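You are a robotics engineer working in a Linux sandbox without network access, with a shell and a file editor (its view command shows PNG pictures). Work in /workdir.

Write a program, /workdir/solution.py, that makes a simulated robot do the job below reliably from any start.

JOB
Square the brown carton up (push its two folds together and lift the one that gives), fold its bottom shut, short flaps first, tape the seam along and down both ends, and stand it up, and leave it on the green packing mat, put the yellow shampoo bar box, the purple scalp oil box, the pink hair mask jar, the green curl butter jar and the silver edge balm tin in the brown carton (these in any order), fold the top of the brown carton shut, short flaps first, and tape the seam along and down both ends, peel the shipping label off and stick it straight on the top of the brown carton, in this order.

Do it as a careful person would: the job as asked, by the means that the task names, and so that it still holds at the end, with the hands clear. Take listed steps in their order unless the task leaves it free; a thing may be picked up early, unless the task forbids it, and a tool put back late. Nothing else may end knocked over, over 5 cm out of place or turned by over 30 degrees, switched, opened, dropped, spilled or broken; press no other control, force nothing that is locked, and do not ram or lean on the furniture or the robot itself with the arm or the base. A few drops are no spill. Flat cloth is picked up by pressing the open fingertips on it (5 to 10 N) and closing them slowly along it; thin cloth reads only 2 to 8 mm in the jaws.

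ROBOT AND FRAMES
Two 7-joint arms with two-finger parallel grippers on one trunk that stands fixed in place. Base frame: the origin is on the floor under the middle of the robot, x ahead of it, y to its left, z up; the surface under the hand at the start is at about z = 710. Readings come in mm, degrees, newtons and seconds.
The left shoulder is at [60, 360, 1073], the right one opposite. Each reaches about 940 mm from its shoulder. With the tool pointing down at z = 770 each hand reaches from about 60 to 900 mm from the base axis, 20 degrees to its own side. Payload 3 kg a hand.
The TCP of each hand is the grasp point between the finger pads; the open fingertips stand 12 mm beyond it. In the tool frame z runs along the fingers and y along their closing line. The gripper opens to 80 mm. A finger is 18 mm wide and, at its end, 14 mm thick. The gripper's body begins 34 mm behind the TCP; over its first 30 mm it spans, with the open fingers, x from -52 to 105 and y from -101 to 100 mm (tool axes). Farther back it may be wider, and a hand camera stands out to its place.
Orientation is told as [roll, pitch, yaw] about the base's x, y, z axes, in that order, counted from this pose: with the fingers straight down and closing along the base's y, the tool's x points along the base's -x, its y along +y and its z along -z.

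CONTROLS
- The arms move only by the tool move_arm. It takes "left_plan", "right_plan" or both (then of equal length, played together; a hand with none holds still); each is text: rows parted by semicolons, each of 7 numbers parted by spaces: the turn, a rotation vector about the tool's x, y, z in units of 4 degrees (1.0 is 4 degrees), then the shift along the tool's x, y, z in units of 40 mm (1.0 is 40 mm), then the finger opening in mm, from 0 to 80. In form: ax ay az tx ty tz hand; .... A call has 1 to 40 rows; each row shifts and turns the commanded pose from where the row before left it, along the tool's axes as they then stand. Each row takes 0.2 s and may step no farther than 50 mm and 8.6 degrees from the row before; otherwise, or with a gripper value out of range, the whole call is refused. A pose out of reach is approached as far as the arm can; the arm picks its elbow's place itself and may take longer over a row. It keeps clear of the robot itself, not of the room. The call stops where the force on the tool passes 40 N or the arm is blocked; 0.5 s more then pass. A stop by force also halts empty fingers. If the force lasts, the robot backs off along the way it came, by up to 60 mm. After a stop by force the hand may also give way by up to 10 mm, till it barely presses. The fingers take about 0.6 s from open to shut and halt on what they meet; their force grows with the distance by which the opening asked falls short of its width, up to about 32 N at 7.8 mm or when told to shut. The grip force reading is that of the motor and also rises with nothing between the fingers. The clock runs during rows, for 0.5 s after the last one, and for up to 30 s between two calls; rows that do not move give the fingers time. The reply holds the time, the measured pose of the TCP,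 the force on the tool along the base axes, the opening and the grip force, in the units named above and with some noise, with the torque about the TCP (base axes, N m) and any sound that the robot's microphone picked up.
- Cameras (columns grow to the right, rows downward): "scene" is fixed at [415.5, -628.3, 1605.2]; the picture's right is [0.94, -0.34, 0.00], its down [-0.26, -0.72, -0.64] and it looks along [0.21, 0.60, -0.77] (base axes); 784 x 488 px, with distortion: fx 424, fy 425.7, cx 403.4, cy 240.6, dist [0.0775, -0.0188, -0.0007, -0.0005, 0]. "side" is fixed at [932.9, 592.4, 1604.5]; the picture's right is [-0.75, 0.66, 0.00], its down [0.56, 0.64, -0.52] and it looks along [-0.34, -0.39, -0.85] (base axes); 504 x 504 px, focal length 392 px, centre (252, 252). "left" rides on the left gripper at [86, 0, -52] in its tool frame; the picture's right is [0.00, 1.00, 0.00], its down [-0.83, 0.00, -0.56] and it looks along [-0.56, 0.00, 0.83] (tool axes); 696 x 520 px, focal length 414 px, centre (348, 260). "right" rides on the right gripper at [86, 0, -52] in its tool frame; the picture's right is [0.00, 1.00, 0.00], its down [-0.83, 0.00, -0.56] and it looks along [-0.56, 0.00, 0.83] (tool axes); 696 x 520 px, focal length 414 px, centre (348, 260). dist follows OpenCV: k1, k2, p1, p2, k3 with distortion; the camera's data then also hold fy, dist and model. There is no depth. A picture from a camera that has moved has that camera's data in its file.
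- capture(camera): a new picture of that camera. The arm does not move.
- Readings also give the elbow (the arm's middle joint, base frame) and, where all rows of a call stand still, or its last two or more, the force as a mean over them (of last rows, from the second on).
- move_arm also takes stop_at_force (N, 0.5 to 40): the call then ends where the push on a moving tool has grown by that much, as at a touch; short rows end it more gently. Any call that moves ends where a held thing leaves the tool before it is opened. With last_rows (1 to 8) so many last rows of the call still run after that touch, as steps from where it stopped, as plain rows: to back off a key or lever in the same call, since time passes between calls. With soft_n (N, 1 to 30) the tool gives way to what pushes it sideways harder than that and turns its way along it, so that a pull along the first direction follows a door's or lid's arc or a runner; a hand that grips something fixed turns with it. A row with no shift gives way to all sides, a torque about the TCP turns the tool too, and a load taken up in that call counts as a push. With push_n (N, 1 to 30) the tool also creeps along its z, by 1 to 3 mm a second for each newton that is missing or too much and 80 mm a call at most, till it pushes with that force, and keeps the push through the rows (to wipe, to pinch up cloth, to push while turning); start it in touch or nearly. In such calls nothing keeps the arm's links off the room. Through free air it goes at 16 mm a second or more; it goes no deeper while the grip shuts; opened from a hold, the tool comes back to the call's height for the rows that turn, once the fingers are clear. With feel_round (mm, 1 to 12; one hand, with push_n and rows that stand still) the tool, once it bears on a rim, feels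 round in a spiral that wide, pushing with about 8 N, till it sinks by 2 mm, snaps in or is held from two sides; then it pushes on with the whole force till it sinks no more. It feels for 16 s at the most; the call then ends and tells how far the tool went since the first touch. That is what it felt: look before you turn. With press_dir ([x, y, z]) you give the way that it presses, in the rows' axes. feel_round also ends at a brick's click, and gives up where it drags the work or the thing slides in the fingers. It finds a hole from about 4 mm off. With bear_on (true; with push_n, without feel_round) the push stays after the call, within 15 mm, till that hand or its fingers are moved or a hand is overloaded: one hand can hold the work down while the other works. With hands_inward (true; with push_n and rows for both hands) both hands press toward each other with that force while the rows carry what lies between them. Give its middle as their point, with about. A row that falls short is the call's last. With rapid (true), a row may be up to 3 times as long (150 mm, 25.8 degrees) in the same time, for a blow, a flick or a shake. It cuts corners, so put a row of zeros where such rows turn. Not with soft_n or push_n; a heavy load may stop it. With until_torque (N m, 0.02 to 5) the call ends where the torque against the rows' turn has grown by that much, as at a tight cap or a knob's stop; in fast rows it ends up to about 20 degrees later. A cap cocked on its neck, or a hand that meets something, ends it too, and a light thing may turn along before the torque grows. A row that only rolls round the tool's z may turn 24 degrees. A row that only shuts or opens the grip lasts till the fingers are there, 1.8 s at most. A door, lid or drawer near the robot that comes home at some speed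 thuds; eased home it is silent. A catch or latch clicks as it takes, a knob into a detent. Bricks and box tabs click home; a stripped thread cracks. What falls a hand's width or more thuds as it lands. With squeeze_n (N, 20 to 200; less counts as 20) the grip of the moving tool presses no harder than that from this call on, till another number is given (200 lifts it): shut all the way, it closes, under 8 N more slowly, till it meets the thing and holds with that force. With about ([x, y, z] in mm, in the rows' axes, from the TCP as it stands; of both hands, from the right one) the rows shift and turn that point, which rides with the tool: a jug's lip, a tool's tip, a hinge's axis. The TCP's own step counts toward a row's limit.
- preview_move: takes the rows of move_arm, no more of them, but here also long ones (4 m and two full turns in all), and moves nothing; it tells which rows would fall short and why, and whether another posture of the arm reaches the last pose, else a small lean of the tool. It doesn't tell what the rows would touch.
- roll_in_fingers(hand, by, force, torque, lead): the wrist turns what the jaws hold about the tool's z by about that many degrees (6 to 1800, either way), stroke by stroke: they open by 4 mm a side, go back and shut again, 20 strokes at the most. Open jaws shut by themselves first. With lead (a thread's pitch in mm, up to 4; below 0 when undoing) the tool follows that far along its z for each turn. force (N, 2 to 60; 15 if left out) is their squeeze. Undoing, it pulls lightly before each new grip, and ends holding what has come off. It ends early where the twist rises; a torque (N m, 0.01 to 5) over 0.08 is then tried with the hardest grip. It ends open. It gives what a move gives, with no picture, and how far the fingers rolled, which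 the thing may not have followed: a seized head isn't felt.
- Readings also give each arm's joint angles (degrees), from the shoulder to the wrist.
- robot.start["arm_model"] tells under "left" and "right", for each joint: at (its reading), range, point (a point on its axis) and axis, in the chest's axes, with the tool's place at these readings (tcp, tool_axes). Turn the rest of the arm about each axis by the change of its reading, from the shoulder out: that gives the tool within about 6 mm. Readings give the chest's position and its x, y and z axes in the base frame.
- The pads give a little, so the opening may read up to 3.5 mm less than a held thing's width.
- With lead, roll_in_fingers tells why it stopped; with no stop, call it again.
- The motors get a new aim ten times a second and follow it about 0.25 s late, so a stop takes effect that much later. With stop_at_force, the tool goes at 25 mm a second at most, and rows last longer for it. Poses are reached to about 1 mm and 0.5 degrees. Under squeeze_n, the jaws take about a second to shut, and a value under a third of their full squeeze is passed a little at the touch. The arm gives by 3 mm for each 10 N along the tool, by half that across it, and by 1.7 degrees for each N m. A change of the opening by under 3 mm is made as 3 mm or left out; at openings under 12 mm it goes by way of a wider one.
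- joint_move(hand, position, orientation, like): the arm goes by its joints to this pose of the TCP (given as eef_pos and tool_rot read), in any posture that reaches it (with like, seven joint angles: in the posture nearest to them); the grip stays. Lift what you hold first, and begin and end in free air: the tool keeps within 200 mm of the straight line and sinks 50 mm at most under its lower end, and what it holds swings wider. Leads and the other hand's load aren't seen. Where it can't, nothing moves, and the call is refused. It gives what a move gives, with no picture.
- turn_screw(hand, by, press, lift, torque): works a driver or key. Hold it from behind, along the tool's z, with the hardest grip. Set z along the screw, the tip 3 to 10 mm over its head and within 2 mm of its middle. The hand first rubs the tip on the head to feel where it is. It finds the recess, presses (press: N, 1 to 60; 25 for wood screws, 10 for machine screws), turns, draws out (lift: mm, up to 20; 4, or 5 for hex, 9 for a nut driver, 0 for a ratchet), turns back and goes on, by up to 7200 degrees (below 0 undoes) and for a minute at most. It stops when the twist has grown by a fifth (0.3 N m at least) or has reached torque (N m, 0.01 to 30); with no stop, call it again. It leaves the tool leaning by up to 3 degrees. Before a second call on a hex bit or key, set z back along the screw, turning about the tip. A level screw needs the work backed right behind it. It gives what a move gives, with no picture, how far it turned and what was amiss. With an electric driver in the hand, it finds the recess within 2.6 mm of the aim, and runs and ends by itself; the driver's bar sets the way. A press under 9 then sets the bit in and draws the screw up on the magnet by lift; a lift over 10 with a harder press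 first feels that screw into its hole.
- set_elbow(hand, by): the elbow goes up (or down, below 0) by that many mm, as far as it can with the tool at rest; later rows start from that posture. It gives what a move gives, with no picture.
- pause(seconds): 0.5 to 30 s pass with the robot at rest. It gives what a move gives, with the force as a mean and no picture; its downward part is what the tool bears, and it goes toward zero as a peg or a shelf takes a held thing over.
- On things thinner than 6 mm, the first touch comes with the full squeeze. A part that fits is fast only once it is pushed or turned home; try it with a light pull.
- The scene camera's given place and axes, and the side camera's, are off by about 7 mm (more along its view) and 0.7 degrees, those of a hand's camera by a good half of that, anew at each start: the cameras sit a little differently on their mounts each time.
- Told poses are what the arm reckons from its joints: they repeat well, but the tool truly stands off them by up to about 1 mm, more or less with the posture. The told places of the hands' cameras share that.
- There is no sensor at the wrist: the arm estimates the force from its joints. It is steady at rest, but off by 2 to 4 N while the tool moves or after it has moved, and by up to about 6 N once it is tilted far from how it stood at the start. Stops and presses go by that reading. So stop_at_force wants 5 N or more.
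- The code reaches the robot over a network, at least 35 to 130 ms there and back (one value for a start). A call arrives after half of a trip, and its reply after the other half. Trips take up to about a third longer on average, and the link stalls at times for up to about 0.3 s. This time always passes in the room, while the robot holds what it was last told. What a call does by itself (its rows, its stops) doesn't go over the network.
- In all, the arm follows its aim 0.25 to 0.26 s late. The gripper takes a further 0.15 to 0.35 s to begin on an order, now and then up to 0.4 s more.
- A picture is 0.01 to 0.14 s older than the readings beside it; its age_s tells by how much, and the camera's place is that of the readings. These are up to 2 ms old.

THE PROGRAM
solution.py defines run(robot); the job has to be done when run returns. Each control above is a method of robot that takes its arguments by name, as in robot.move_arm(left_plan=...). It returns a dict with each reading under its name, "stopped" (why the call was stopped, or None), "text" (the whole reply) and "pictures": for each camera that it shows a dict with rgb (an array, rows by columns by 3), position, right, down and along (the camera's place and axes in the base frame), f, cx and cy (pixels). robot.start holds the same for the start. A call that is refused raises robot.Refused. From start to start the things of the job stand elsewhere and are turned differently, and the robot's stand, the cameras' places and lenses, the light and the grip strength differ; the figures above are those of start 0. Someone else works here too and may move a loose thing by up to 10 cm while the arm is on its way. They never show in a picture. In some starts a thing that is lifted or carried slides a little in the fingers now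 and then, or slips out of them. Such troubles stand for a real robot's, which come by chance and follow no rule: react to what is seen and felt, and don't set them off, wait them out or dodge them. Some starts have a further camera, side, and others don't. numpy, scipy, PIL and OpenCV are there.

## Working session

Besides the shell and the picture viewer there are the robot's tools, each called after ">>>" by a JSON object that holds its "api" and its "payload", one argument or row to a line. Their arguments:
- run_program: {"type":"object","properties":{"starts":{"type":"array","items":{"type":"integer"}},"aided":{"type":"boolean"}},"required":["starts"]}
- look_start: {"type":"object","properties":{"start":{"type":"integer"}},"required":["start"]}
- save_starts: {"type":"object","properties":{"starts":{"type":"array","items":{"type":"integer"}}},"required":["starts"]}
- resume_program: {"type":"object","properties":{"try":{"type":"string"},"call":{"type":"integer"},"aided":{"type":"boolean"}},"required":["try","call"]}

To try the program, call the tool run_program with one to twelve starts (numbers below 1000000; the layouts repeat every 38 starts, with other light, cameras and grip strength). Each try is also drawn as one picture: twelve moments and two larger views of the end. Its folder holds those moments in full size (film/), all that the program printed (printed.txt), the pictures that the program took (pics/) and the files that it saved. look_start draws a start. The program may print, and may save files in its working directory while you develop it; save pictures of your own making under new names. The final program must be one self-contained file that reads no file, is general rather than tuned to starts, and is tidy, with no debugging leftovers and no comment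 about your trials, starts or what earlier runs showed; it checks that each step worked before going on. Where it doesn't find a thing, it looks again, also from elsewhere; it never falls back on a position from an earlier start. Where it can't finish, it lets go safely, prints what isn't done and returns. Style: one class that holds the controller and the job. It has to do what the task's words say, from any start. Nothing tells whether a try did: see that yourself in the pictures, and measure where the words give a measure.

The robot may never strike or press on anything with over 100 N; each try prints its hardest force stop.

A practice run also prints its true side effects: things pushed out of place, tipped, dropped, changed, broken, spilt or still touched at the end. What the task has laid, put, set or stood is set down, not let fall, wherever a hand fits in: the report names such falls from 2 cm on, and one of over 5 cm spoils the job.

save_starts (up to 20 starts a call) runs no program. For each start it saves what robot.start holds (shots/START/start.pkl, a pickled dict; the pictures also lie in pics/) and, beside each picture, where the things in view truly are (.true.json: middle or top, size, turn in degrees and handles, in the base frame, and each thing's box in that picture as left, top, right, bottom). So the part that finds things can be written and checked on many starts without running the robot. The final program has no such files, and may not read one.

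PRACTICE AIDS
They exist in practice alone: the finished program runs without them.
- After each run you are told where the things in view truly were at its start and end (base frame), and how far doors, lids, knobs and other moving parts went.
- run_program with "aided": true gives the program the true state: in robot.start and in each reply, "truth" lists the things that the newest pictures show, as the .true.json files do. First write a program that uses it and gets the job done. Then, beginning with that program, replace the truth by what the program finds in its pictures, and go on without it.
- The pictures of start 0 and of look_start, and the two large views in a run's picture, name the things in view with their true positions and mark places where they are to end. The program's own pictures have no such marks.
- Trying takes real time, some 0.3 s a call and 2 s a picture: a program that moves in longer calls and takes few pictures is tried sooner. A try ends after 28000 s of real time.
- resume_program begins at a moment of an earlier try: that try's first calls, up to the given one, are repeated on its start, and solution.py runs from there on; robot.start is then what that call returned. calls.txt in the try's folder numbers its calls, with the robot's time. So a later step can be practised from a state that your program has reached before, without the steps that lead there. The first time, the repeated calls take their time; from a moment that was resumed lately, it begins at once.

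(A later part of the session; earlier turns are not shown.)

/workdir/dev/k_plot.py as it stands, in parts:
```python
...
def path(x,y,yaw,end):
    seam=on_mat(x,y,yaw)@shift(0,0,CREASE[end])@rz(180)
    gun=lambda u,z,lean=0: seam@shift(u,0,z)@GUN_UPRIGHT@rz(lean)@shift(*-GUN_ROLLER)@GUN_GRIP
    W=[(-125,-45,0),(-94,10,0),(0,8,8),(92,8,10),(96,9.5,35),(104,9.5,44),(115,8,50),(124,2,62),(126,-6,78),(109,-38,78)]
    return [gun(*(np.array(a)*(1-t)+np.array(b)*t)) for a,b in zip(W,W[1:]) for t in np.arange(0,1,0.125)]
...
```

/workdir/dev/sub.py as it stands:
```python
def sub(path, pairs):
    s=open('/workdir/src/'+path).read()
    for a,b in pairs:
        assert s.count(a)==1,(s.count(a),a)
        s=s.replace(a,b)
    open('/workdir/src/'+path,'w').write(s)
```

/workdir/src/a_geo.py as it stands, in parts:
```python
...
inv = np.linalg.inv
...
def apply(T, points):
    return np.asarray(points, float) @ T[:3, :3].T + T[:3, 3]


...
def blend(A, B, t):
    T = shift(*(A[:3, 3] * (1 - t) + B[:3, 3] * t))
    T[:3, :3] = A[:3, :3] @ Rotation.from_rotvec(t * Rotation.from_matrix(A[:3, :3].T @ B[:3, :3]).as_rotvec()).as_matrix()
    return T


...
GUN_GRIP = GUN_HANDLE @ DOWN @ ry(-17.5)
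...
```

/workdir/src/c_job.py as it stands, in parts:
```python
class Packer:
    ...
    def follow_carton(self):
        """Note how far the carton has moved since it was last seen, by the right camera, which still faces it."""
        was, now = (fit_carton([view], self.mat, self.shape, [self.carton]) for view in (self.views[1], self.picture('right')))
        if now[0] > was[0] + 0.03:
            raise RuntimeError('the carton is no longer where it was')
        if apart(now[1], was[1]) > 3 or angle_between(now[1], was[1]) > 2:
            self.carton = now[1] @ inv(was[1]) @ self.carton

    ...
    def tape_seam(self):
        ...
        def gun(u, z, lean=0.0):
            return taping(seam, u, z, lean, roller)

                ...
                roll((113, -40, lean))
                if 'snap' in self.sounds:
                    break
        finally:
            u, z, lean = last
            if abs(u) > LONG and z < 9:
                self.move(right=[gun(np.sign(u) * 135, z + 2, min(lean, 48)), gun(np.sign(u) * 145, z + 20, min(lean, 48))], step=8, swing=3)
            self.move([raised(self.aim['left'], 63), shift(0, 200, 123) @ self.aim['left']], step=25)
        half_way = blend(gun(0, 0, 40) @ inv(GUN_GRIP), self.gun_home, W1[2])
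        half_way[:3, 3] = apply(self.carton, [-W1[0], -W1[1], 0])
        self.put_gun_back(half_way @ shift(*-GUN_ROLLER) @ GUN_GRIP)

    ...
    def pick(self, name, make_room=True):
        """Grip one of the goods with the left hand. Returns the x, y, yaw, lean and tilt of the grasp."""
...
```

```bash
cd /workdir && cat dev/sub.py && cat dev/mock.py && cat dev/y1.py && cat dev/y5.py && cat dev/x4.py
```

```text
def sub(path, pairs):
    s=open('/workdir/src/'+path).read()
    for a,b in pairs:
        assert s.count(a)==1,(s.count(a),a)
        s=s.replace(a,b)
    open('/workdir/src/'+path,'w').write(s)
"""kinematic mock: python dev/mock.py starts..."""
import sys; sys.path.insert(0,'/workdir/dev')
exec(open('/workdir/src/a_geo.py').read()); exec(open('/workdir/src/b_vision.py').read()); exec(open('/workdir/src/c_job.py').read())
import tr, aik, chk, os
MARGIN=float(os.environ.get("M",3))
NAMES = {'silver tin': 'silver edge balm tin', 'yellow box': 'yellow shampoo bar box', 'pink jar': 'pink hair mask jar', 'purple box': 'purple scalp oil box', 'green jar': 'green curl butter jar'}
def stack():
    f=sys._getframe(2); n=[]
    while f: n.append((f.f_code.co_name,f.f_lineno)); f=f.f_back
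    return [x for x in n if x[0] not in ('move','go','pair','roll','<lambda>','wait','note','lift','move_arm','<genexpr>','<listcomp>','opening','force','moment','step_back','unwind','travel','look_from','look_down','holds','until')]
class Rob:
    class Refused(Exception): pass
    def __init__(s,k):
        s.start=tr.start(k); s.T={}; s.rows=[]; s.t=0; s.op={h:80 for h in HANDS}
        for h in HANDS:
            r,p,y=s.start[h+'_tool_rot']; s.T[h]=shift(*s.start[h+'_eef_pos'])@rz(y)@ry(p)@rx(r)@DOWN
    def reply(s):
        d={'text':'','stopped':None,'time_s':s.t}
        for h in HANDS:
            d[h+'_eef_pos']=s.T[h][:3,3].tolist(); d[h+'_tool_rot']=Rotation.from_matrix((s.T[h]@DOWN)[:3,:3]).as_euler('xyz',degrees=True).tolist()
            d[h+'_force']=[0,0,0]; d[h+'_moment']=[0,0,0]; d[h+'_opening']=s.op[h]; d[h+'_joint angles']=[0]*7
        return d
    def move_arm(s,left_plan=None,right_plan=None,**o):
        P={h:[np.array(r.split(),float) for r in p.split(';')] for h,p in zip(HANDS,(left_plan,right_plan)) if p}
        n={len(p) for p in P.values()}; assert len(n)==1; n=n.pop(); assert n<=40
        st=stack(); tag='%s:%d'%(st[0][0],st[0][1])+('<'+st[1][0] if st[0][0] in('see_carton','seek','put_down','swivel','pinch_longs','bear_down','set_down') else '')
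        for i in range(n):
            for h,p in P.items():
                r=p[i]; assert norm(r[:3])*4<=8.6 and norm(r[3:6])*40<=50 and 0<=r[6]<=80,(tag,r)
                D=shift(*r[3:6]*40); D[:3,:3]=Rotation.from_rotvec(np.radians(r[:3]*4)).as_matrix(); s.T[h]=s.T[h]@D; s.op[h]=r[6]
            s.rows.append((tag,dict(s.T),dict(s.op),set(P)))
        s.t+=0.2*n+0.6
        return s.reply()
    def pause(s,seconds): s.t+=seconds; return s.reply()
class Mock(Packer):
    def __init__(s,rob,k):
        super().__init__(rob); s.tr=d=tr.things(k); G=globals(); mat=np.array(d['green packing mat']['top'][:2]); c=d.get('brown carton')
        C=on_mat(*(np.array(c['centre'][:2])+rz(c['yaw'])[:2,0]*75),c['yaw']+90) if c else on_mat(*mat,10); s.next=None; s.moved={}
        t=d['shipping label']; L=shift(*t['centre'][:2],785)@rz(t['yaw']+90); t=d.get('red tape gun',{'centre':[mat[0]-40,mat[1]-295],'yaw':0}); Gn=shift(*t['centre'][:2],739)@rz(t['yaw'])
        def good(v,n,m,*a):
            t=d[NAMES[n]]; T=s.moved.get(n,shift(*t['centre'][:2],TABLE+GOODS[n][2])@rz(t['yaw'])); return float(norm(T[:2,3]-m)<300),T,GOODS[n]
        G.update(find_mat=lambda v:mat,find_flat=lambda v,m:(1.3,C),find_gun=lambda v,m:(1,Gn),find_label=lambda v,m:(1,L),find_good=good,flat_marks=lambda v,T:2,settle_flat=lambda v,m,T:T,
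                 fit_carton=lambda v,m,sh,st:(0.01+0.01*(s.next is not None and sh!=s.next),st[0],0),flutes=lambda *a:1,tape_shows=lambda v,f,p,w=0:np.ones(len(p),bool),fit_label=lambda v,T:(np.ones(4),T))
    def picture(s,h): return None
    def tune_cameras(s,v): pass
    def align_flat(s): s.next=FLAT; super().align_flat()
    def square_up(s): super().square_up(); s.next=LYING
    def stand_bottom_up(s): super().stand_bottom_up(); s.next=TUBE
    def set_aside(s,n,*a): super().set_aside(n,*a); s.moved[n]=s.goods[n]
    def pick(s,n): s.cur=n; return super().pick(n)
    def draw_clear(s): raise
    def opening(s,h):
        n=[x[0] for x in stack()]
        if s.jaws[h]>0: return s.jaws[h]
        if 'load' in n: return GOODS[s.cur][1]-1.5
        return 22 if 'tape_seam' in n else 3
    def force(s,h):
        n=stack()[0][0]
        if n=='bear_down': f=sys._getframe(1); return np.array([0,0,f.f_locals['push'] if 'free' in f.f_locals else 0.])
        return np.array([0,0,14. if n in('align_flat','tape_seam') else 0])
    def note(s,r):
        super().note(r); s.sounds+=['rip','snap']
def armballs(h,T,op,q):
    return np.vstack([chk.world(T,chk.hand_spheres(op)),chk.arm_spheres(h,aik.rd(h,q))])
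def check(k,Mock=Mock):
    rob=Rob(k); m=Mock(rob,k); out=[]
    try:
        import io,contextlib
        with contextlib.redirect_stdout(io.StringIO()): m.run()
    except RuntimeError as e: out.append('ERR %s'%e)
    rows=rob.rows; Q={}
    for h in HANDS:
        idx=[i for i,r in enumerate(rows) if h in r[3]]; qs={}; bad={}; prev=None
        for i in idx:
            A,mg=aik.aik(h,rows[i][1][h],4)
            kk=(np.abs(A[:,0])<110)&(np.abs(A[:,2])<110); A,mg=A[kk],mg[kk]
            if len(A) and prev is not None:
                D=np.abs(A[:,None]-prev[None]); D[:,:,[0,2]]*=0.4; near=D.max(2).min(1)<30
                if near.any(): A,mg=A[near],mg[near]
                else: bad.setdefault(rows[i][0]+' JUMP',0)
            if not len(A): bad[rows[i][0]]=-1; prev=None; continue
            if mg.max()<MARGIN: bad.setdefault(rows[i][0],round(mg.max()))
            prev=A[mg>min(mg.max()-1,2)]; qs[i]=A[(np.minimum(mg,15)-0.1*np.abs(A[:,2])-0.05*np.abs(A[:,4])).argmax()]
        out+=['%s %s=%d'%(h[0],t,v) for t,v in bad.items()]; Q[h]=qs
    cur={}; near={}
    for i,r in enumerate(rows):
        for h in HANDS:
            if i in Q[h]: cur[h]=armballs(h,r[1][h],r[2][h],Q[h][i])
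        if len(cur)==2:
            c=chk.ss(cur['left'],cur['right'])
            if c<12: near[r[0]]=min(near.get(r[0],99),c)
    out+=['LR %s=%d'%x for x in near.items()]
    return out,rob.t,m.mat
if __name__=='__main__':
    import collections; agg=collections.OrderedDict()
    for k in map(int,sys.argv[1:]):
        out,t,mat=check(k)
        for o in out: a,_,b=o.partition('='); agg.setdefault(a,[]).append('%d(%s)'%(k,b))
    print('t',t)
    for a,v in agg.items(): print(a,' '.join(v) if len(v)<14 else '%d x: '%len(v)+' '.join(v[:8]))
import sys,glob,pickle; sys.path.insert(0,'/workdir')
from solution import *
def load(f):
    d=pickle.load(open(f,'rb')); p=dict(d['pic']); p['rgb']=cv2.imread(f[:-4]+'.png')[:,:,::-1]
    h=f[:-4].split('_')[-1]; v=read_picture(p,h); v.pose=v.told@d['mounts'][h]; return v,d
def true(d):
    T={t['name']:t for t in d['truth']}; c=T['brown carton']
    w=[t['now'] for n,t in T.items() if 'now' in t and n.endswith(('left wall','right wall'))]
    return c,T,w
if __name__=='__main__':
    v,d=load('/workdir/runs/078_start127/021_see-carton_right.pkl')
    for t in d['truth']:
        if 'carton' in t['name']: print({k:t[k] for k in t if k!='box'})
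import sys; sys.path.insert(0,'/workdir/dev')
from y1 import *
NM={'silver edge balm tin':'silver tin','pink hair mask jar':'pink jar','green curl butter jar':'green jar'}
def cases(pats=('083_*','082_start14[02]')):
    for pat in pats:
      for f in sorted(glob.glob('/workdir/runs/%s/*_left.pkl'%pat)):
        if 'survey' in f or 'see-carton' in f or 'is-packed' in f: continue
        d=pickle.load(open(f,'rb'))
        yield f,d
if __name__=='__main__':
    out=[]; seen={}
    for f,d in cases(('083_*',)):
        v=None
        for t in d['truth']:
            if t['name'] not in NM or t['tilt']<45 or t['centre'][2]<700: continue
            v=v or load(f)[0]
            p=project(v,np.array([t['centre']]))[0].astype(int)
            if not(150<p[0]<546 and 60<p[1]<400): continue
            key=(f.split('/')[-2],t['name'],tuple(np.round(np.array(t['centre'][:2])/20)))
            if key in seen: continue
            seen[key]=1
            im=cv2.copyMakeBorder(cv2.imread(f[:-4]+'.png'),60,60,60,60,0)[p[1]:p[1]+120,p[0]:p[0]+120]
            im=cv2.resize(im,None,fx=1.5,fy=1.5); cv2.putText(im,'%s %s t%d y%d'%(key[0][9:],f.split('/')[-1][:3],t['tilt'],t['yaw']),(2,12),0,0.42,(255,255,0)); out.append(im)
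    out+=[np.zeros((180,180,3),np.uint8)]*(-len(out)%7)
    cv2.imwrite('/tmp/m.png',np.vstack([np.hstack(out[i:i+7]) for i in range(0,len(out),7)]))

def run(robot):
    b = Aided(robot)
    b.survey(); b.step_back(); b.travel(right=b.parking(-1))
    rng = np.random.default_rng(int(abs(b.mat[0] * 1000)))
    for s in b.beside_mat(1, 330)[:3]: b.look_down('left', s)
    for rnd in range(3):
        for k, name in enumerate(rng.permutation(['silver tin', 'pink jar', 'green jar'])):
            b.shot('scene', 'where'); t = b.known[NAMES[name]]; c = np.array(t['centre'])
            if not 330 < norm(c[:2] - SHOULDER[:2]) < 720 or c[2] < 715 or c[1] < -50: continue
            try:
                yaw = 0 if rnd == 0 or abs(t['tilt'] - 90) > 20 else wrap(t['yaw'] + 90 * rng.integers(2), 180)
                grip = grasp(shift(c[0], c[1], max(c[2] + 8, 738)), yaw, -15, 0)
                b.go([b.midway(yaw), raised(grip, 120), raised(grip, 50)], jaws={'left': 80}); b.go(grip, step=15, stop_at_force=10)
                b.go(jaws={'left': 0}, rest=1); b.go(raised(grip, 150))
                P = shift(rng.uniform(660, 740), b.mat[1] + (150, 280, 410)[k] + rng.uniform(-20, 20), 0)
                z = 835 + 25 * rng.random()
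                b.go([grasp(raised(P, 900), 0, 10, 0), grasp(raised(P, z), 0, 72 + 10 * rng.random(), 0)])
                b.go(jaws={'left': 80}, rest=2); b.go(raised(b.aim['left'], 100)); b.travel(b.midway(0))
            except RuntimeError as e:
                b.log('TROUBLE', e); b.jaws['left'] = 80; b.draw_clear()
        b.wait(5)
        for s in ((700, 330), (600, 180), (560, 400), (790, 250)): b.look_down('left', (s[0], b.mat[1] + s[1]))
        print(rnd, [(n[:2], r1(b.known[NAMES[n]]['centre']), b.known[NAMES[n]]['tilt']) for n in ('silver tin', 'pink jar', 'green jar')])
```

```bash
cd /workdir && python - <<'E'
import sys; sys.path.insert(0,'dev')
from sub import sub
sub('c_job.py',[("""        half_way = blend(gun(0, 0, 40) @ inv(GUN_GRIP), self.gun_home, W1[2])
        half_way[:3, 3] = apply(self.carton, [-W1[0], -W1[1], 0])
""","""        half_way = blend(gun(0, 0, 40) @ inv(GUN_GRIP), self.gun_home, 0.6)
        half_way[:3, 3] = apply(self.carton, [-150, -215, 0])
""")])
s=open('dev/mock.py').read()
s=s.replace("def pick(s,n): s.cur=n; return super().pick(n)","def pick(s,n,*a): r=super().pick.__func__; s.cur=n; x=r(s,n,*a); return x\n    def follow_carton(s): pass")
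s=s.replace("if 'load' in n: return","if 'load' in n or 'pick' in n: return")
open('dev/mock.py','w').write(s)
E
dev/mk.sh && time M=5 python dev/mock.py 0 1 2 3 4 5 7 2>&1 | tail -30
```

```text
t 722.999999999999
LR fold_longs:508 0(5) 1(5) 2(5) 3(5) 4(5) 5(5) 7(5)
LR fold_longs:518 0(5) 1(5) 2(5) 3(5) 4(5) 5(5) 7(5)
LR tape_seam:644 2(6) 3(11)
real	0m35.770s
user	0m35.246s
sys	0m0.070s
```

```bash
cd /workdir && python dev/y5.py && ls runs | tail -30 | tr '\n' ' '; df -h /workdir | tail -1
```

```text
084_start131 084_start132 084_start134 084_start137 084_start140 084_start142 084_start146 084_start147 084_start148 084_start149 084_start150 084_start151 085_start147 086_start132 086_start147 086_start148 087_start132 087_start147 088_start134 088_start147 088_start148 088_start152 088_start153 088_start154 088_start155 088_start156 088_start157 088_start158 088_start159 088_start160 /dev/vda        252G  8.9G   73G  11% /
```

View /tmp/m.png

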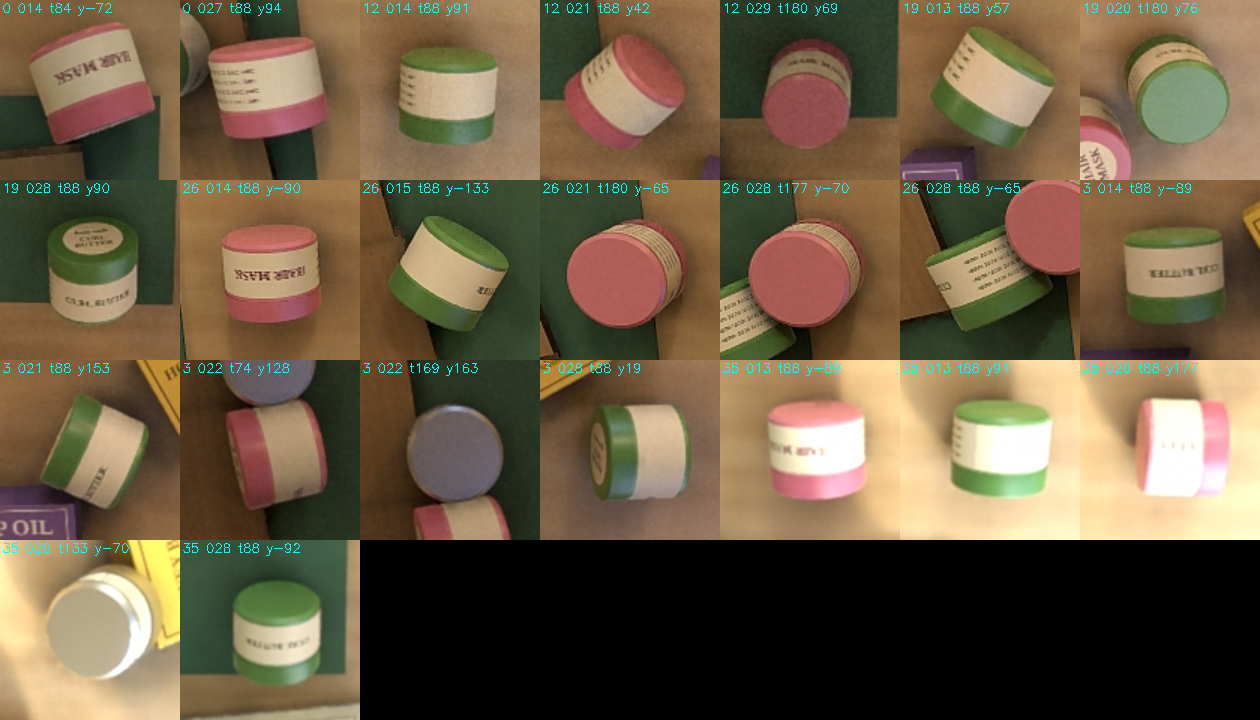

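```bash
cd /workdir && grep -n "" solution.py | sed -n '1p' >/dev/null; sed -n 644p src/c_job.py; sed -n '643,646p' src/c_job.py
```

```text
        self.go(right=self.gun_way(shift(0, -170, 0) @ gun(-138, TABLE - seam[2, 3]), gun(-135, tail + 5)), step=25)
        self.bear_down('left', press_near, -3, 19, step=12)
        self.go(right=self.gun_way(shift(0, -170, 0) @ gun(-138, TABLE - seam[2, 3]), gun(-135, tail + 5)), step=25)
        try:
            self.sounds.clear()
```

>>> {"api": "run_program", "payload": {
  "starts": [152,153,155,159,161,162,163,164,165,166,167,168],
  "aided": true
}}

```text
start 152: the program ran to its end; ended at 956 s after 501 calls; force stops 0; side effects: none; picture: runs/089_start152/film.png
truly, at the start (base frame, mm): brown carton middle [675.0, 123.0, 714.0], turned -85.0 degrees; green packing mat top [660.0, 55.0, 712.0], turned -90.0 degrees; yellow shampoo bar box middle [687.0, 489.0, 725.0], turned -23.0 degrees; brown carton inside top [631.0, 119.0, 790.0], turned -85.0 degrees; purple scalp oil box middle [729.0, 384.0, 727.0], turned -65.0 degrees; pink hair mask jar middle [592.0, 341.0, 731.0], turned 34.0 degrees; green curl butter jar middle [403.0, 332.0, 731.0], turned 111.0 degrees; silver edge balm tin middle [920.0, 211.0, 724.0], turned 70.0 degrees; shipping label middle [706.0, -417.0, 785.0], turned -95.0 degrees; brown carton back bottom flap middle [600.0, -34.0, 723.0], turned to 0.0 degrees (shut 90.0, open 0.0); brown carton right bottom flap middle [607.0, -64.0, 716.0], turned to -0.0 degrees (shut 90.0, open 0.0); brown carton back wall middle [689.0, -26.0, 723.0], turned to 178.0 degrees (shut 90.0, open 0.0); brown carton front bottom flap middle [586.0, 115.0, 714.0],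 turned to 0.0 degrees (shut 90.0, open 0.0); brown carton right wall middle [692.0, -56.0, 716.0], turned to 2.0 degrees (shut 90.0, open 0.0); red tape gun middle [620.0, -250.0, 739.0], turned 0.0 degrees; brown carton left bottom flap middle [588.0, 146.0, 720.0], turned to 0.0 degrees (shut 90.0, open 0.0)
truly, at the end (base frame, mm): brown carton middle [644.0, -99.0, 764.0], turned 179.0 degrees; green packing mat top [660.0, 55.0, 712.0], turned -90.0 degrees; yellow shampoo bar box middle [577.0, -13.0, 734.0], turned 89.0 degrees; brown carton inside top [646.0, -23.0, 720.0], turned 179.0 degrees; purple scalp oil box middle [652.0, -13.0, 774.0], turned 89.0 degrees; pink hair mask jar middle [648.0, -15.0, 736.0], turned 123.0 degrees; green curl butter jar middle [582.0, -13.0, 770.0], turned -159.0 degrees; silver edge balm tin middle [705.0, -15.0, 733.0], turned 32.0 degrees; shipping label middle [643.0, -50.0, 817.0], turned -92.0 degrees; brown carton front top flap middle [645.0, -61.0, 815.0], turned to 90.3 degrees (shut 90.0, open 0.0); red tape gun middle [620.0, -252.0, 739.0], turned 0.0 degrees; brown carton back top flap middle [641.0, 16.0, 815.0], turned to 90.2 degrees (shut 90.0, open 0.0); brown carton back wall middle [641.0, 54.0, 764.0], turned to 92.5 degrees (shut 90.0, open 0.0); brown carton right top flap middle [574.0, -19.0, 811.0], turned to 89.9 degrees (shut 90.0, open 0.0); brown carton left top flap middle [712.0, -26.0, 811.0], turned to 89.9 degrees (shut 90.0, open 0.0); label feeder middle [731.0, -419.0, 747.0], turned -95.0 degrees
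truly, parts that move: brown carton back bottom flap turns from 90 (shut) to 0 (open) degrees: 0 at the start, -1.6 to 90.4 on the way, 90 at the end; brown carton right bottom flap turns from 90 (shut) to 0 (open) degrees: -0 at the start, -0 to 151.8 on the way, 89.7 at the end; brown carton back wall turns from 90 (shut) to 0 (open) degrees: 178 at the start, 45 to 178 on the way, 92.5 at the end; brown carton front bottom flap turns from 90 (shut) to 0 (open) degrees: 0 at the start, -1.1 to 90.3 on the way, 90 at the end; brown carton right wall turns from 90 (shut) to 0 (open) degrees: 2 at the start, 2 to 135 on the way, 87.5 at the end; brown carton left bottom flap turns from 90 (shut) to 0 (open) degrees: 0 at the start, 0 to 151.1 on the way, 89.7 at the end; brown carton left wall turns from 90 (shut) to 0 (open) degrees: 2 at the start, 2 to 135 on the way, 87.5 at the end; brown carton right top flap turns from 90 (shut) to 0 (open) degrees: -0 at the start, -142 to 104.5 on the way, 89.9 at the end
424 the hand missed the silver tin ('pick', 1528)
517  (stopped in row 12 (left hand): the held thing left the tool; the command ('carry', 1509)
834  (stopped in row 24 (right hand): the held thing left the tool; the comman ('put_gun_back', 1261)
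The carton is packed, taped and labelled.

start 153: the program ran to its end; ended at 841 s after 422 calls; force stops 0; side effects: none; picture: runs/089_start153/film.png
truly, at the start (base frame, mm): green packing mat top [760.0, 155.0, 712.0], turned -90.0 degrees; yellow shampoo bar box middle [585.0, 519.0, 725.0], turned 135.0 degrees; brown carton inside top [673.0, 281.0, 790.0], turned -147.0 degrees; purple scalp oil box middle [792.0, 544.0, 727.0], turned -161.0 degrees; pink hair mask jar middle [881.0, 450.0, 731.0], turned 81.0 degrees; green curl butter jar middle [654.0, 613.0, 731.0], turned 45.0 degrees; silver edge balm tin middle [782.0, 408.0, 724.0], turned 80.0 degrees; shipping label middle [651.0, -298.0, 785.0], turned -99.0 degrees; brown carton back top flap middle [620.0, 87.0, 723.0], turned to 0.0 degrees (shut 90.0, open 0.0); brown carton right top flap middle [592.0, 74.0, 716.0], turned to -0.0 degrees (shut 90.0, open 0.0); brown carton back wall middle [571.0, 162.0, 723.0], turned to 178.0 degrees (shut 90.0, open 0.0); brown carton front top flap middle [745.0, 169.0, 714.0], turned to 0.0 degrees (shut 90.0, open 0.0); brown carton right bottom flap middle [500.0, 216.0, 716.0], turned to -0.0 degrees (shut 90.0, open 0.0); brown carton back bottom flap middle [523.0, 236.0, 723.0], turned to 0.0 degrees (shut 90.0, open 0.0); brown carton left top flap middle [769.0, 188.0, 720.0], turned to 0.0 degrees (shut 90.0, open 0.0); red tape gun middle [806.0, -146.0, 739.0], turned -4.0 degrees
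truly, at the end (base frame, mm): brown carton middle [738.0, -3.0, 764.0], turned 177.0 degrees; green packing mat top [760.0, 155.0, 712.0], turned -90.0 degrees; yellow shampoo bar box middle [672.0, 85.0, 734.0], turned -92.0 degrees; brown carton inside top [742.0, 74.0, 720.0], turned 177.0 degrees; purple scalp oil box middle [743.0, 83.0, 774.0], turned 88.0 degrees; pink hair mask jar middle [743.0, 80.0, 736.0], turned -58.0 degrees; green curl butter jar middle [677.0, 82.0, 770.0], turned 132.0 degrees; silver edge balm tin middle [801.0, 80.0, 733.0], turned 168.0 degrees; shipping label middle [725.0, 45.0, 817.0], turned -93.0 degrees; brown carton front top flap middle [740.0, 35.0, 815.0], turned to 90.2 degrees (shut 90.0, open 0.0); brown carton back top flap middle [737.0, 113.0, 815.0], turned to 90.1 degrees (shut 90.0, open 0.0); brown carton right top flap middle [670.0, 79.0, 811.0], turned to 89.9 degrees (shut 90.0, open 0.0); label feeder middle [677.0, -302.0, 747.0], turned -99.0 degrees; brown carton back wall middle [739.0, 151.0, 764.0], turned to 92.5 degrees (shut 90.0, open 0.0); red tape gun middle [809.0, -154.0, 739.0], turned -4.0 degrees; brown carton right wall middle [632.0, 79.0, 764.0], turned to 87.5 degrees (shut 90.0, open 0.0)
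truly, parts that move: brown carton back top flap turns from 90 (shut) to 0 (open) degrees: 0 at the start, -33.5 to 90.3 on the way, 90.1 at the end; brown carton right top flap turns from 90 (shut) to 0 (open) degrees: -0 at the start, -140.9 to 104.6 on the way, 89.9 at the end; brown carton back wall turns from 90 (shut) to 0 (open) degrees: 178 at the start, 45 to 178 on the way, 92.5 at the end; brown carton front top flap turns from 90 (shut) to 0 (open) degrees: 0 at the start, -33.8 to 90.5 on the way, 90.2 at the end; brown carton right bottom flap turns from 90 (shut) to 0 (open) degrees: -0 at the start, -0 to 150 on the way, 89.7 at the end; brown carton back bottom flap turns from 90 (shut) to 0 (open) degrees: 0 at the start, -2.2 to 90.4 on the way, 90 at the end; brown carton left top flap turns from 90 (shut) to 0 (open) degrees: 0 at the start, -142.2 to 132.7 on the way, 89.9 at the end; brown carton front bottom flap turns from 90 (shut) to 0 (open) degrees: 0 at the start, -1.2 to 90.3 on the way, 90 at the end
The carton is packed, taped and labelled.

start 155: the program ran to its end; ended at 843 s after 443 calls; force stops 0; side effects: none; picture: runs/089_start155/film.png
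truly, at the start (base frame, mm): brown carton middle [625.0, 136.0, 714.0], turned -84.0 degrees; green packing mat top [610.0, 105.0, 712.0], turned -90.0 degrees; yellow shampoo bar box middle [650.0, 475.0, 725.0], turned 120.0 degrees; brown carton inside top [580.0, 131.0, 790.0], turned -84.0 degrees; purple scalp oil box middle [739.0, 345.0, 728.0], turned 96.0 degrees; pink hair mask jar middle [489.0, 379.0, 731.0], turned -72.0 degrees; green curl butter jar middle [755.0, 495.0, 731.0], turned -111.0 degrees; silver edge balm tin middle [624.0, 353.0, 724.0], turned -87.0 degrees; shipping label middle [552.0, -367.0, 785.0], turned -92.0 degrees; brown carton back bottom flap middle [552.0, -23.0, 723.0], turned to 0.0 degrees (shut 90.0, open 0.0); brown carton back wall middle [641.0, -14.0, 723.0], turned to 178.0 degrees (shut 90.0, open 0.0); brown carton left bottom flap middle [537.0, 156.0, 720.0], turned to 0.0 degrees (shut 90.0, open 0.0); red tape gun middle [615.0, -194.0, 739.0], turned -8.0 degrees; brown carton front bottom flap middle [536.0, 126.0, 714.0], turned to 0.0 degrees (shut 90.0, open 0.0); brown carton left wall middle [621.0, 165.0, 720.0], turned to 2.0 degrees (shut 90.0, open 0.0); brown carton back top flap middle [729.0, -4.0, 723.0], turned to 0.0 degrees (shut 90.0, open 0.0)
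truly, at the end (base frame, mm): brown carton middle [614.0, -52.0, 764.0], turned -179.0 degrees; green packing mat top [610.0, 105.0, 712.0], turned -90.0 degrees; yellow shampoo bar box middle [546.0, 32.0, 734.0], turned -89.0 degrees; purple scalp oil box middle [617.0, 33.0, 774.0], turned 91.0 degrees; pink hair mask jar middle [617.0, 32.0, 736.0], turned -26.0 degrees; green curl butter jar middle [550.0, 34.0, 770.0], turned -20.0 degrees; silver edge balm tin middle [674.0, 34.0, 733.0], turned 3.0 degrees; shipping label middle [614.0, -7.0, 817.0], turned -89.0 degrees; brown carton front top flap middle [613.0, -13.0, 815.0], turned to 90.2 degrees (shut 90.0, open 0.0); brown carton back top flap middle [610.0, 64.0, 815.0], turned to 90.2 degrees (shut 90.0, open 0.0); red tape gun middle [617.0, -192.0, 739.0], turned -8.0 degrees; brown carton back wall middle [609.0, 102.0, 764.0], turned to 90.2 degrees (shut 90.0, open 0.0); brown carton right top flap middle [543.0, 24.0, 811.0], turned to 89.9 degrees (shut 90.0, open 0.0); label feeder middle [578.0, -367.0, 747.0], turned -92.0 degrees; brown carton left top flap middle [680.0, 27.0, 811.0], turned to 89.9 degrees (shut 90.0, open 0.0); brown carton right wall middle [505.0, 23.0, 764.0], turned to 89.8 degrees (shut 90.0, open 0.0)
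truly, parts that move: brown carton back bottom flap turns from 90 (shut) to 0 (open) degrees: 0 at the start, -2 to 90.8 on the way, 90 at the end; brown carton back wall turns from 90 (shut) to 0 (open) degrees: 178 at the start, 45 to 178 on the way, 90.2 at the end; brown carton left bottom flap turns from 90 (shut) to 0 (open) degrees: 0 at the start, 0 to 149 on the way, 89.7 at the end; brown carton front bottom flap turns from 90 (shut) to 0 (open) degrees: 0 at the start, -1.2 to 90.8 on the way, 90 at the end; brown carton left wall turns from 90 (shut) to 0 (open) degrees: 2 at the start, 2 to 135 on the way, 89.8 at the end; brown carton back top flap turns from 90 (shut) to 0 (open) degrees: 0 at the start, -34.1 to 90.3 on the way, 90.2 at the end; brown carton right bottom flap turns from 90 (shut) to 0 (open) degrees: -0 at the start, -0 to 155.3 on the way, 89.9 at the end; brown carton right wall turns from 90 (shut) to 0 (open) degrees: 2 at the start, 2 to 135 on the way, 89.8 at the end
443  (stopped in row 7 (left hand): the held thing left the tool; the commande ('carry', 1509)
499 the hand missed the purple box ('pick', 1528)
The carton is packed, taped and labelled.

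start 159: the program ran to its end; ended at 933 s after 465 calls; force stops 0; side effects: none; picture: runs/089_start159/film.png
truly, at the start (base frame, mm): brown carton middle [778.0, 186.0, 714.0], turned 167.0 degrees; green packing mat top [710.0, 105.0, 712.0], turned -90.0 degrees; yellow shampoo bar box middle [610.0, 415.0, 725.0], turned 122.0 degrees; brown carton inside top [788.0, 229.0, 790.0], turned 167.0 degrees; purple scalp oil box middle [736.0, 415.0, 727.0], turned -127.0 degrees; pink hair mask jar middle [468.0, 290.0, 731.0], turned -50.0 degrees; green curl butter jar middle [587.0, 560.0, 731.0], turned -163.0 degrees; silver edge balm tin middle [893.0, 416.0, 724.0], turned 170.0 degrees; shipping label middle [662.0, -341.0, 785.0], turned -97.0 degrees; brown carton back top flap middle [612.0, 133.0, 723.0], turned to 0.0 degrees (shut 90.0, open 0.0); brown carton front top flap middle [758.0, 99.0, 714.0], turned to 0.0 degrees (shut 90.0, open 0.0); brown carton left top flap middle [788.0, 96.0, 720.0], turned to 0.0 degrees (shut 90.0, open 0.0); brown carton right top flap middle [584.0, 144.0, 716.0], turned to -0.0 degrees (shut 90.0, open 0.0); brown carton back wall middle [632.0, 220.0, 723.0], turned to 178.0 degrees (shut 90.0, open 0.0); brown carton left wall middle [807.0, 179.0, 720.0], turned to 2.0 degrees (shut 90.0, open 0.0); brown carton right wall middle [602.0, 226.0, 716.0], turned to 2.0 degrees (shut 90.0, open 0.0)
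truly, at the end (base frame, mm): brown carton middle [688.0, -58.0, 764.0], turned 179.0 degrees; green packing mat top [710.0, 105.0, 712.0], turned -90.0 degrees; yellow shampoo bar box middle [622.0, 26.0, 734.0], turned -91.0 degrees; brown carton inside top [689.0, 19.0, 720.0], turned 179.0 degrees; purple scalp oil box middle [700.0, 24.0, 774.0], turned -94.0 degrees; pink hair mask jar middle [694.0, 25.0, 736.0], turned 40.0 degrees; green curl butter jar middle [627.0, 27.0, 770.0], turned -74.0 degrees; silver edge balm tin middle [751.0, 25.0, 733.0], turned 4.0 degrees; shipping label middle [675.0, -11.0, 817.0], turned -90.0 degrees; brown carton front top flap middle [689.0, -19.0, 815.0], turned to 90.3 degrees (shut 90.0, open 0.0); brown carton back top flap middle [689.0, 58.0, 815.0], turned to 90.1 degrees (shut 90.0, open 0.0); brown carton back wall middle [689.0, 96.0, 764.0], turned to 90.4 degrees (shut 90.0, open 0.0); label feeder middle [688.0, -344.0, 747.0], turned -97.0 degrees; brown carton right top flap middle [620.0, 20.0, 811.0], turned to 89.9 degrees (shut 90.0, open 0.0); brown carton left top flap middle [757.0, 18.0, 811.0], turned to 89.9 degrees (shut 90.0, open 0.0); red tape gun middle [786.0, -198.0, 739.0], turned 1.0 degrees
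truly, parts that move: brown carton back top flap turns from 90 (shut) to 0 (open) degrees: 0 at the start, -34.5 to 90.3 on the way, 90.1 at the end; brown carton front top flap turns from 90 (shut) to 0 (open) degrees: 0 at the start, -33.8 to 90.9 on the way, 90.3 at the end; brown carton left top flap turns from 90 (shut) to 0 (open) degrees: 0 at the start, -140.6 to 130.4 on the way, 89.9 at the end; brown carton right top flap turns from 90 (shut) to 0 (open) degrees: -0 at the start, -141.9 to 104.7 on the way, 89.9 at the end; brown carton back wall turns from 90 (shut) to 0 (open) degrees: 178 at the start, 45 to 178 on the way, 90.4 at the end; brown carton left wall turns from 90 (shut) to 0 (open) degrees: 2 at the start, 2 to 135 on the way, 89.6 at the end; brown carton right wall turns from 90 (shut) to 0 (open) degrees: 2 at the start, 2 to 135 on the way, 89.6 at the end; brown carton right bottom flap turns from 90 (shut) to 0 (open) degrees: -0 at the start, -0.2 to 153.3 on the way, 89.7 at the end
454  (stopped in row 9 (left hand): the held thing left the tool; the commande ('carry', 1509)
The carton is packed, taped and labelled.

start 161: the program ran to its end; ended at 843 s after 420 calls; force stops 0; side effects: none; picture: runs/089_start161/film.png
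truly, at the start (base frame, mm): brown carton middle [685.0, 154.0, 714.0], turned -89.0 degrees; green packing mat top [660.0, 105.0, 712.0], turned -90.0 degrees; yellow shampoo bar box middle [664.0, 420.0, 725.0], turned 1.0 degrees; brown carton inside top [640.0, 154.0, 790.0], turned -89.0 degrees; purple scalp oil box middle [673.0, 570.0, 727.0], turned -162.0 degrees; pink hair mask jar middle [572.0, 389.0, 731.0], turned -102.0 degrees; green curl butter jar middle [380.0, 273.0, 731.0], turned 79.0 degrees; silver edge balm tin middle [894.0, 503.0, 724.0], turned 83.0 degrees; shipping label middle [618.0, -364.0, 785.0], turned -90.0 degrees; brown carton back bottom flap middle [598.0, 3.0, 723.0], turned to 0.0 degrees (shut 90.0, open 0.0); brown carton right bottom flap middle [602.0, -27.0, 716.0], turned to -0.0 degrees (shut 90.0, open 0.0); brown carton left bottom flap middle [599.0, 183.0, 720.0], turned to 0.0 degrees (shut 90.0, open 0.0); brown carton front bottom flap middle [596.0, 153.0, 714.0], turned to 0.0 degrees (shut 90.0, open 0.0); brown carton left wall middle [684.0, 184.0, 720.0], turned to 2.0 degrees (shut 90.0, open 0.0); brown carton back wall middle [687.0, 4.0, 723.0], turned to 178.0 degrees (shut 90.0, open 0.0); brown carton right wall middle [687.0, -26.0, 716.0], turned to 2.0 degrees (shut 90.0, open 0.0)
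truly, at the end (base frame, mm): brown carton middle [629.0, -53.0, 764.0], turned -180.0 degrees; green packing mat top [660.0, 105.0, 712.0], turned -90.0 degrees; yellow shampoo bar box middle [560.0, 32.0, 734.0], turned 91.0 degrees; brown carton inside top [629.0, 24.0, 720.0], turned -180.0 degrees; purple scalp oil box middle [636.0, 30.0, 774.0], turned -93.0 degrees; pink hair mask jar middle [632.0, 31.0, 736.0], turned -13.0 degrees; green curl butter jar middle [565.0, 31.0, 770.0], turned 170.0 degrees; silver edge balm tin middle [688.0, 32.0, 733.0], turned -35.0 degrees; shipping label middle [616.0, -5.0, 817.0], turned -89.0 degrees; brown carton front top flap middle [629.0, -15.0, 815.0], turned to 90.2 degrees (shut 90.0, open 0.0); brown carton back top flap middle [626.0, 63.0, 815.0], turned to 90.1 degrees (shut 90.0, open 0.0); brown carton back wall middle [626.0, 101.0, 764.0], turned to 91.5 degrees (shut 90.0, open 0.0); brown carton right top flap middle [559.0, 25.0, 811.0], turned to 89.9 degrees (shut 90.0, open 0.0); label feeder middle [644.0, -364.0, 747.0], turned -90.0 degrees; brown carton left top flap middle [696.0, 23.0, 811.0], turned to 89.9 degrees (shut 90.0, open 0.0); red tape gun middle [778.0, -206.0, 739.0], turned -2.0 degrees
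truly, parts that move: brown carton back bottom flap turns from 90 (shut) to 0 (open) degrees: 0 at the start, -2.3 to 90.4 on the way, 90 at the end; brown carton right bottom flap turns from 90 (shut) to 0 (open) degrees: -0 at the start, -0 to 154.9 on the way, 89.7 at the end; brown carton left bottom flap turns from 90 (shut) to 0 (open) degrees: 0 at the start, 0 to 152.6 on the way, 89.7 at the end; brown carton front bottom flap turns from 90 (shut) to 0 (open) degrees: 0 at the start, -1.3 to 90.4 on the way, 90 at the end; brown carton left wall turns from 90 (shut) to 0 (open) degrees: 2 at the start, 2 to 135 on the way, 88.5 at the end; brown carton back wall turns from 90 (shut) to 0 (open) degrees: 178 at the start, 45 to 178 on the way, 91.5 at the end; brown carton right wall turns from 90 (shut) to 0 (open) degrees: 2 at the start, 2 to 135 on the way, 88.5 at the end; brown carton back top flap turns from 90 (shut) to 0 (open) degrees: 0 at the start, -34.3 to 90.3 on the way, 90.1 at the end
The carton is packed, taped and labelled.

start 162: the program ran to its end; ended at 820 s after 425 calls; force stops 1, the hardest at 40 N; side effects: none; picture: runs/089_start162/film.png
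truly, at the start (base frame, mm): brown carton middle [598.0, 20.0, 714.0], turned -108.0 degrees; green packing mat top [610.0, 5.0, 712.0], turned -90.0 degrees; yellow shampoo bar box middle [642.0, 393.0, 725.0], turned 82.0 degrees; brown carton inside top [555.0, 34.0, 790.0], turned -108.0 degrees; purple scalp oil box middle [686.0, 288.0, 727.0], turned -22.0 degrees; pink hair mask jar middle [575.0, 299.0, 731.0], turned 145.0 degrees; green curl butter jar middle [411.0, 170.0, 731.0], turned 136.0 degrees; silver edge balm tin middle [395.0, 77.0, 724.0], turned 117.0 degrees; shipping label middle [662.0, -464.0, 785.0], turned -92.0 degrees; brown carton back top flap middle [635.0, -150.0, 723.0], turned to 0.0 degrees (shut 90.0, open 0.0); brown carton right top flap middle [622.0, -178.0, 716.0], turned to -0.0 degrees (shut 90.0, open 0.0); brown carton back wall middle [551.0, -122.0, 723.0], turned to 178.0 degrees (shut 90.0, open 0.0); red tape gun middle [729.0, -300.0, 739.0], turned -7.0 degrees; brown carton right wall middle [541.0, -151.0, 716.0], turned to 2.0 degrees (shut 90.0, open 0.0); brown carton right bottom flap middle [461.0, -124.0, 716.0], turned to -0.0 degrees (shut 90.0, open 0.0); brown carton back bottom flap middle [466.0, -95.0, 723.0], turned to 0.0 degrees (shut 90.0, open 0.0)
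truly, at the end (base frame, mm): brown carton middle [614.0, -136.0, 764.0], turned -180.0 degrees; green packing mat top [610.0, 5.0, 712.0], turned -90.0 degrees; yellow shampoo bar box middle [546.0, -52.0, 734.0], turned 91.0 degrees; brown carton inside top [614.0, -59.0, 720.0], turned -180.0 degrees; purple scalp oil box middle [617.0, -53.0, 774.0], turned 91.0 degrees; pink hair mask jar middle [615.0, -52.0, 736.0], turned -123.0 degrees; green curl butter jar middle [551.0, -51.0, 770.0], turned -133.0 degrees; silver edge balm tin middle [677.0, -51.0, 733.0], turned -110.0 degrees; shipping label middle [613.0, -91.0, 817.0], turned -90.0 degrees; brown carton back top flap middle [607.0, -20.0, 815.0], turned to 90.1 degrees (shut 90.0, open 0.0); brown carton front top flap middle [614.0, -97.0, 815.0], turned to 90.2 degrees (shut 90.0, open 0.0); brown carton back wall middle [607.0, 18.0, 764.0], turned to 92.6 degrees (shut 90.0, open 0.0); brown carton right top flap middle [542.0, -58.0, 811.0], turned to 89.9 degrees (shut 90.0, open 0.0); brown carton left top flap middle [679.0, -60.0, 811.0], turned to 89.9 degrees (shut 90.0, open 0.0); red tape gun middle [729.0, -330.0, 739.0], turned -11.0 degrees; label feeder middle [688.0, -465.0, 747.0], turned -92.0 degrees
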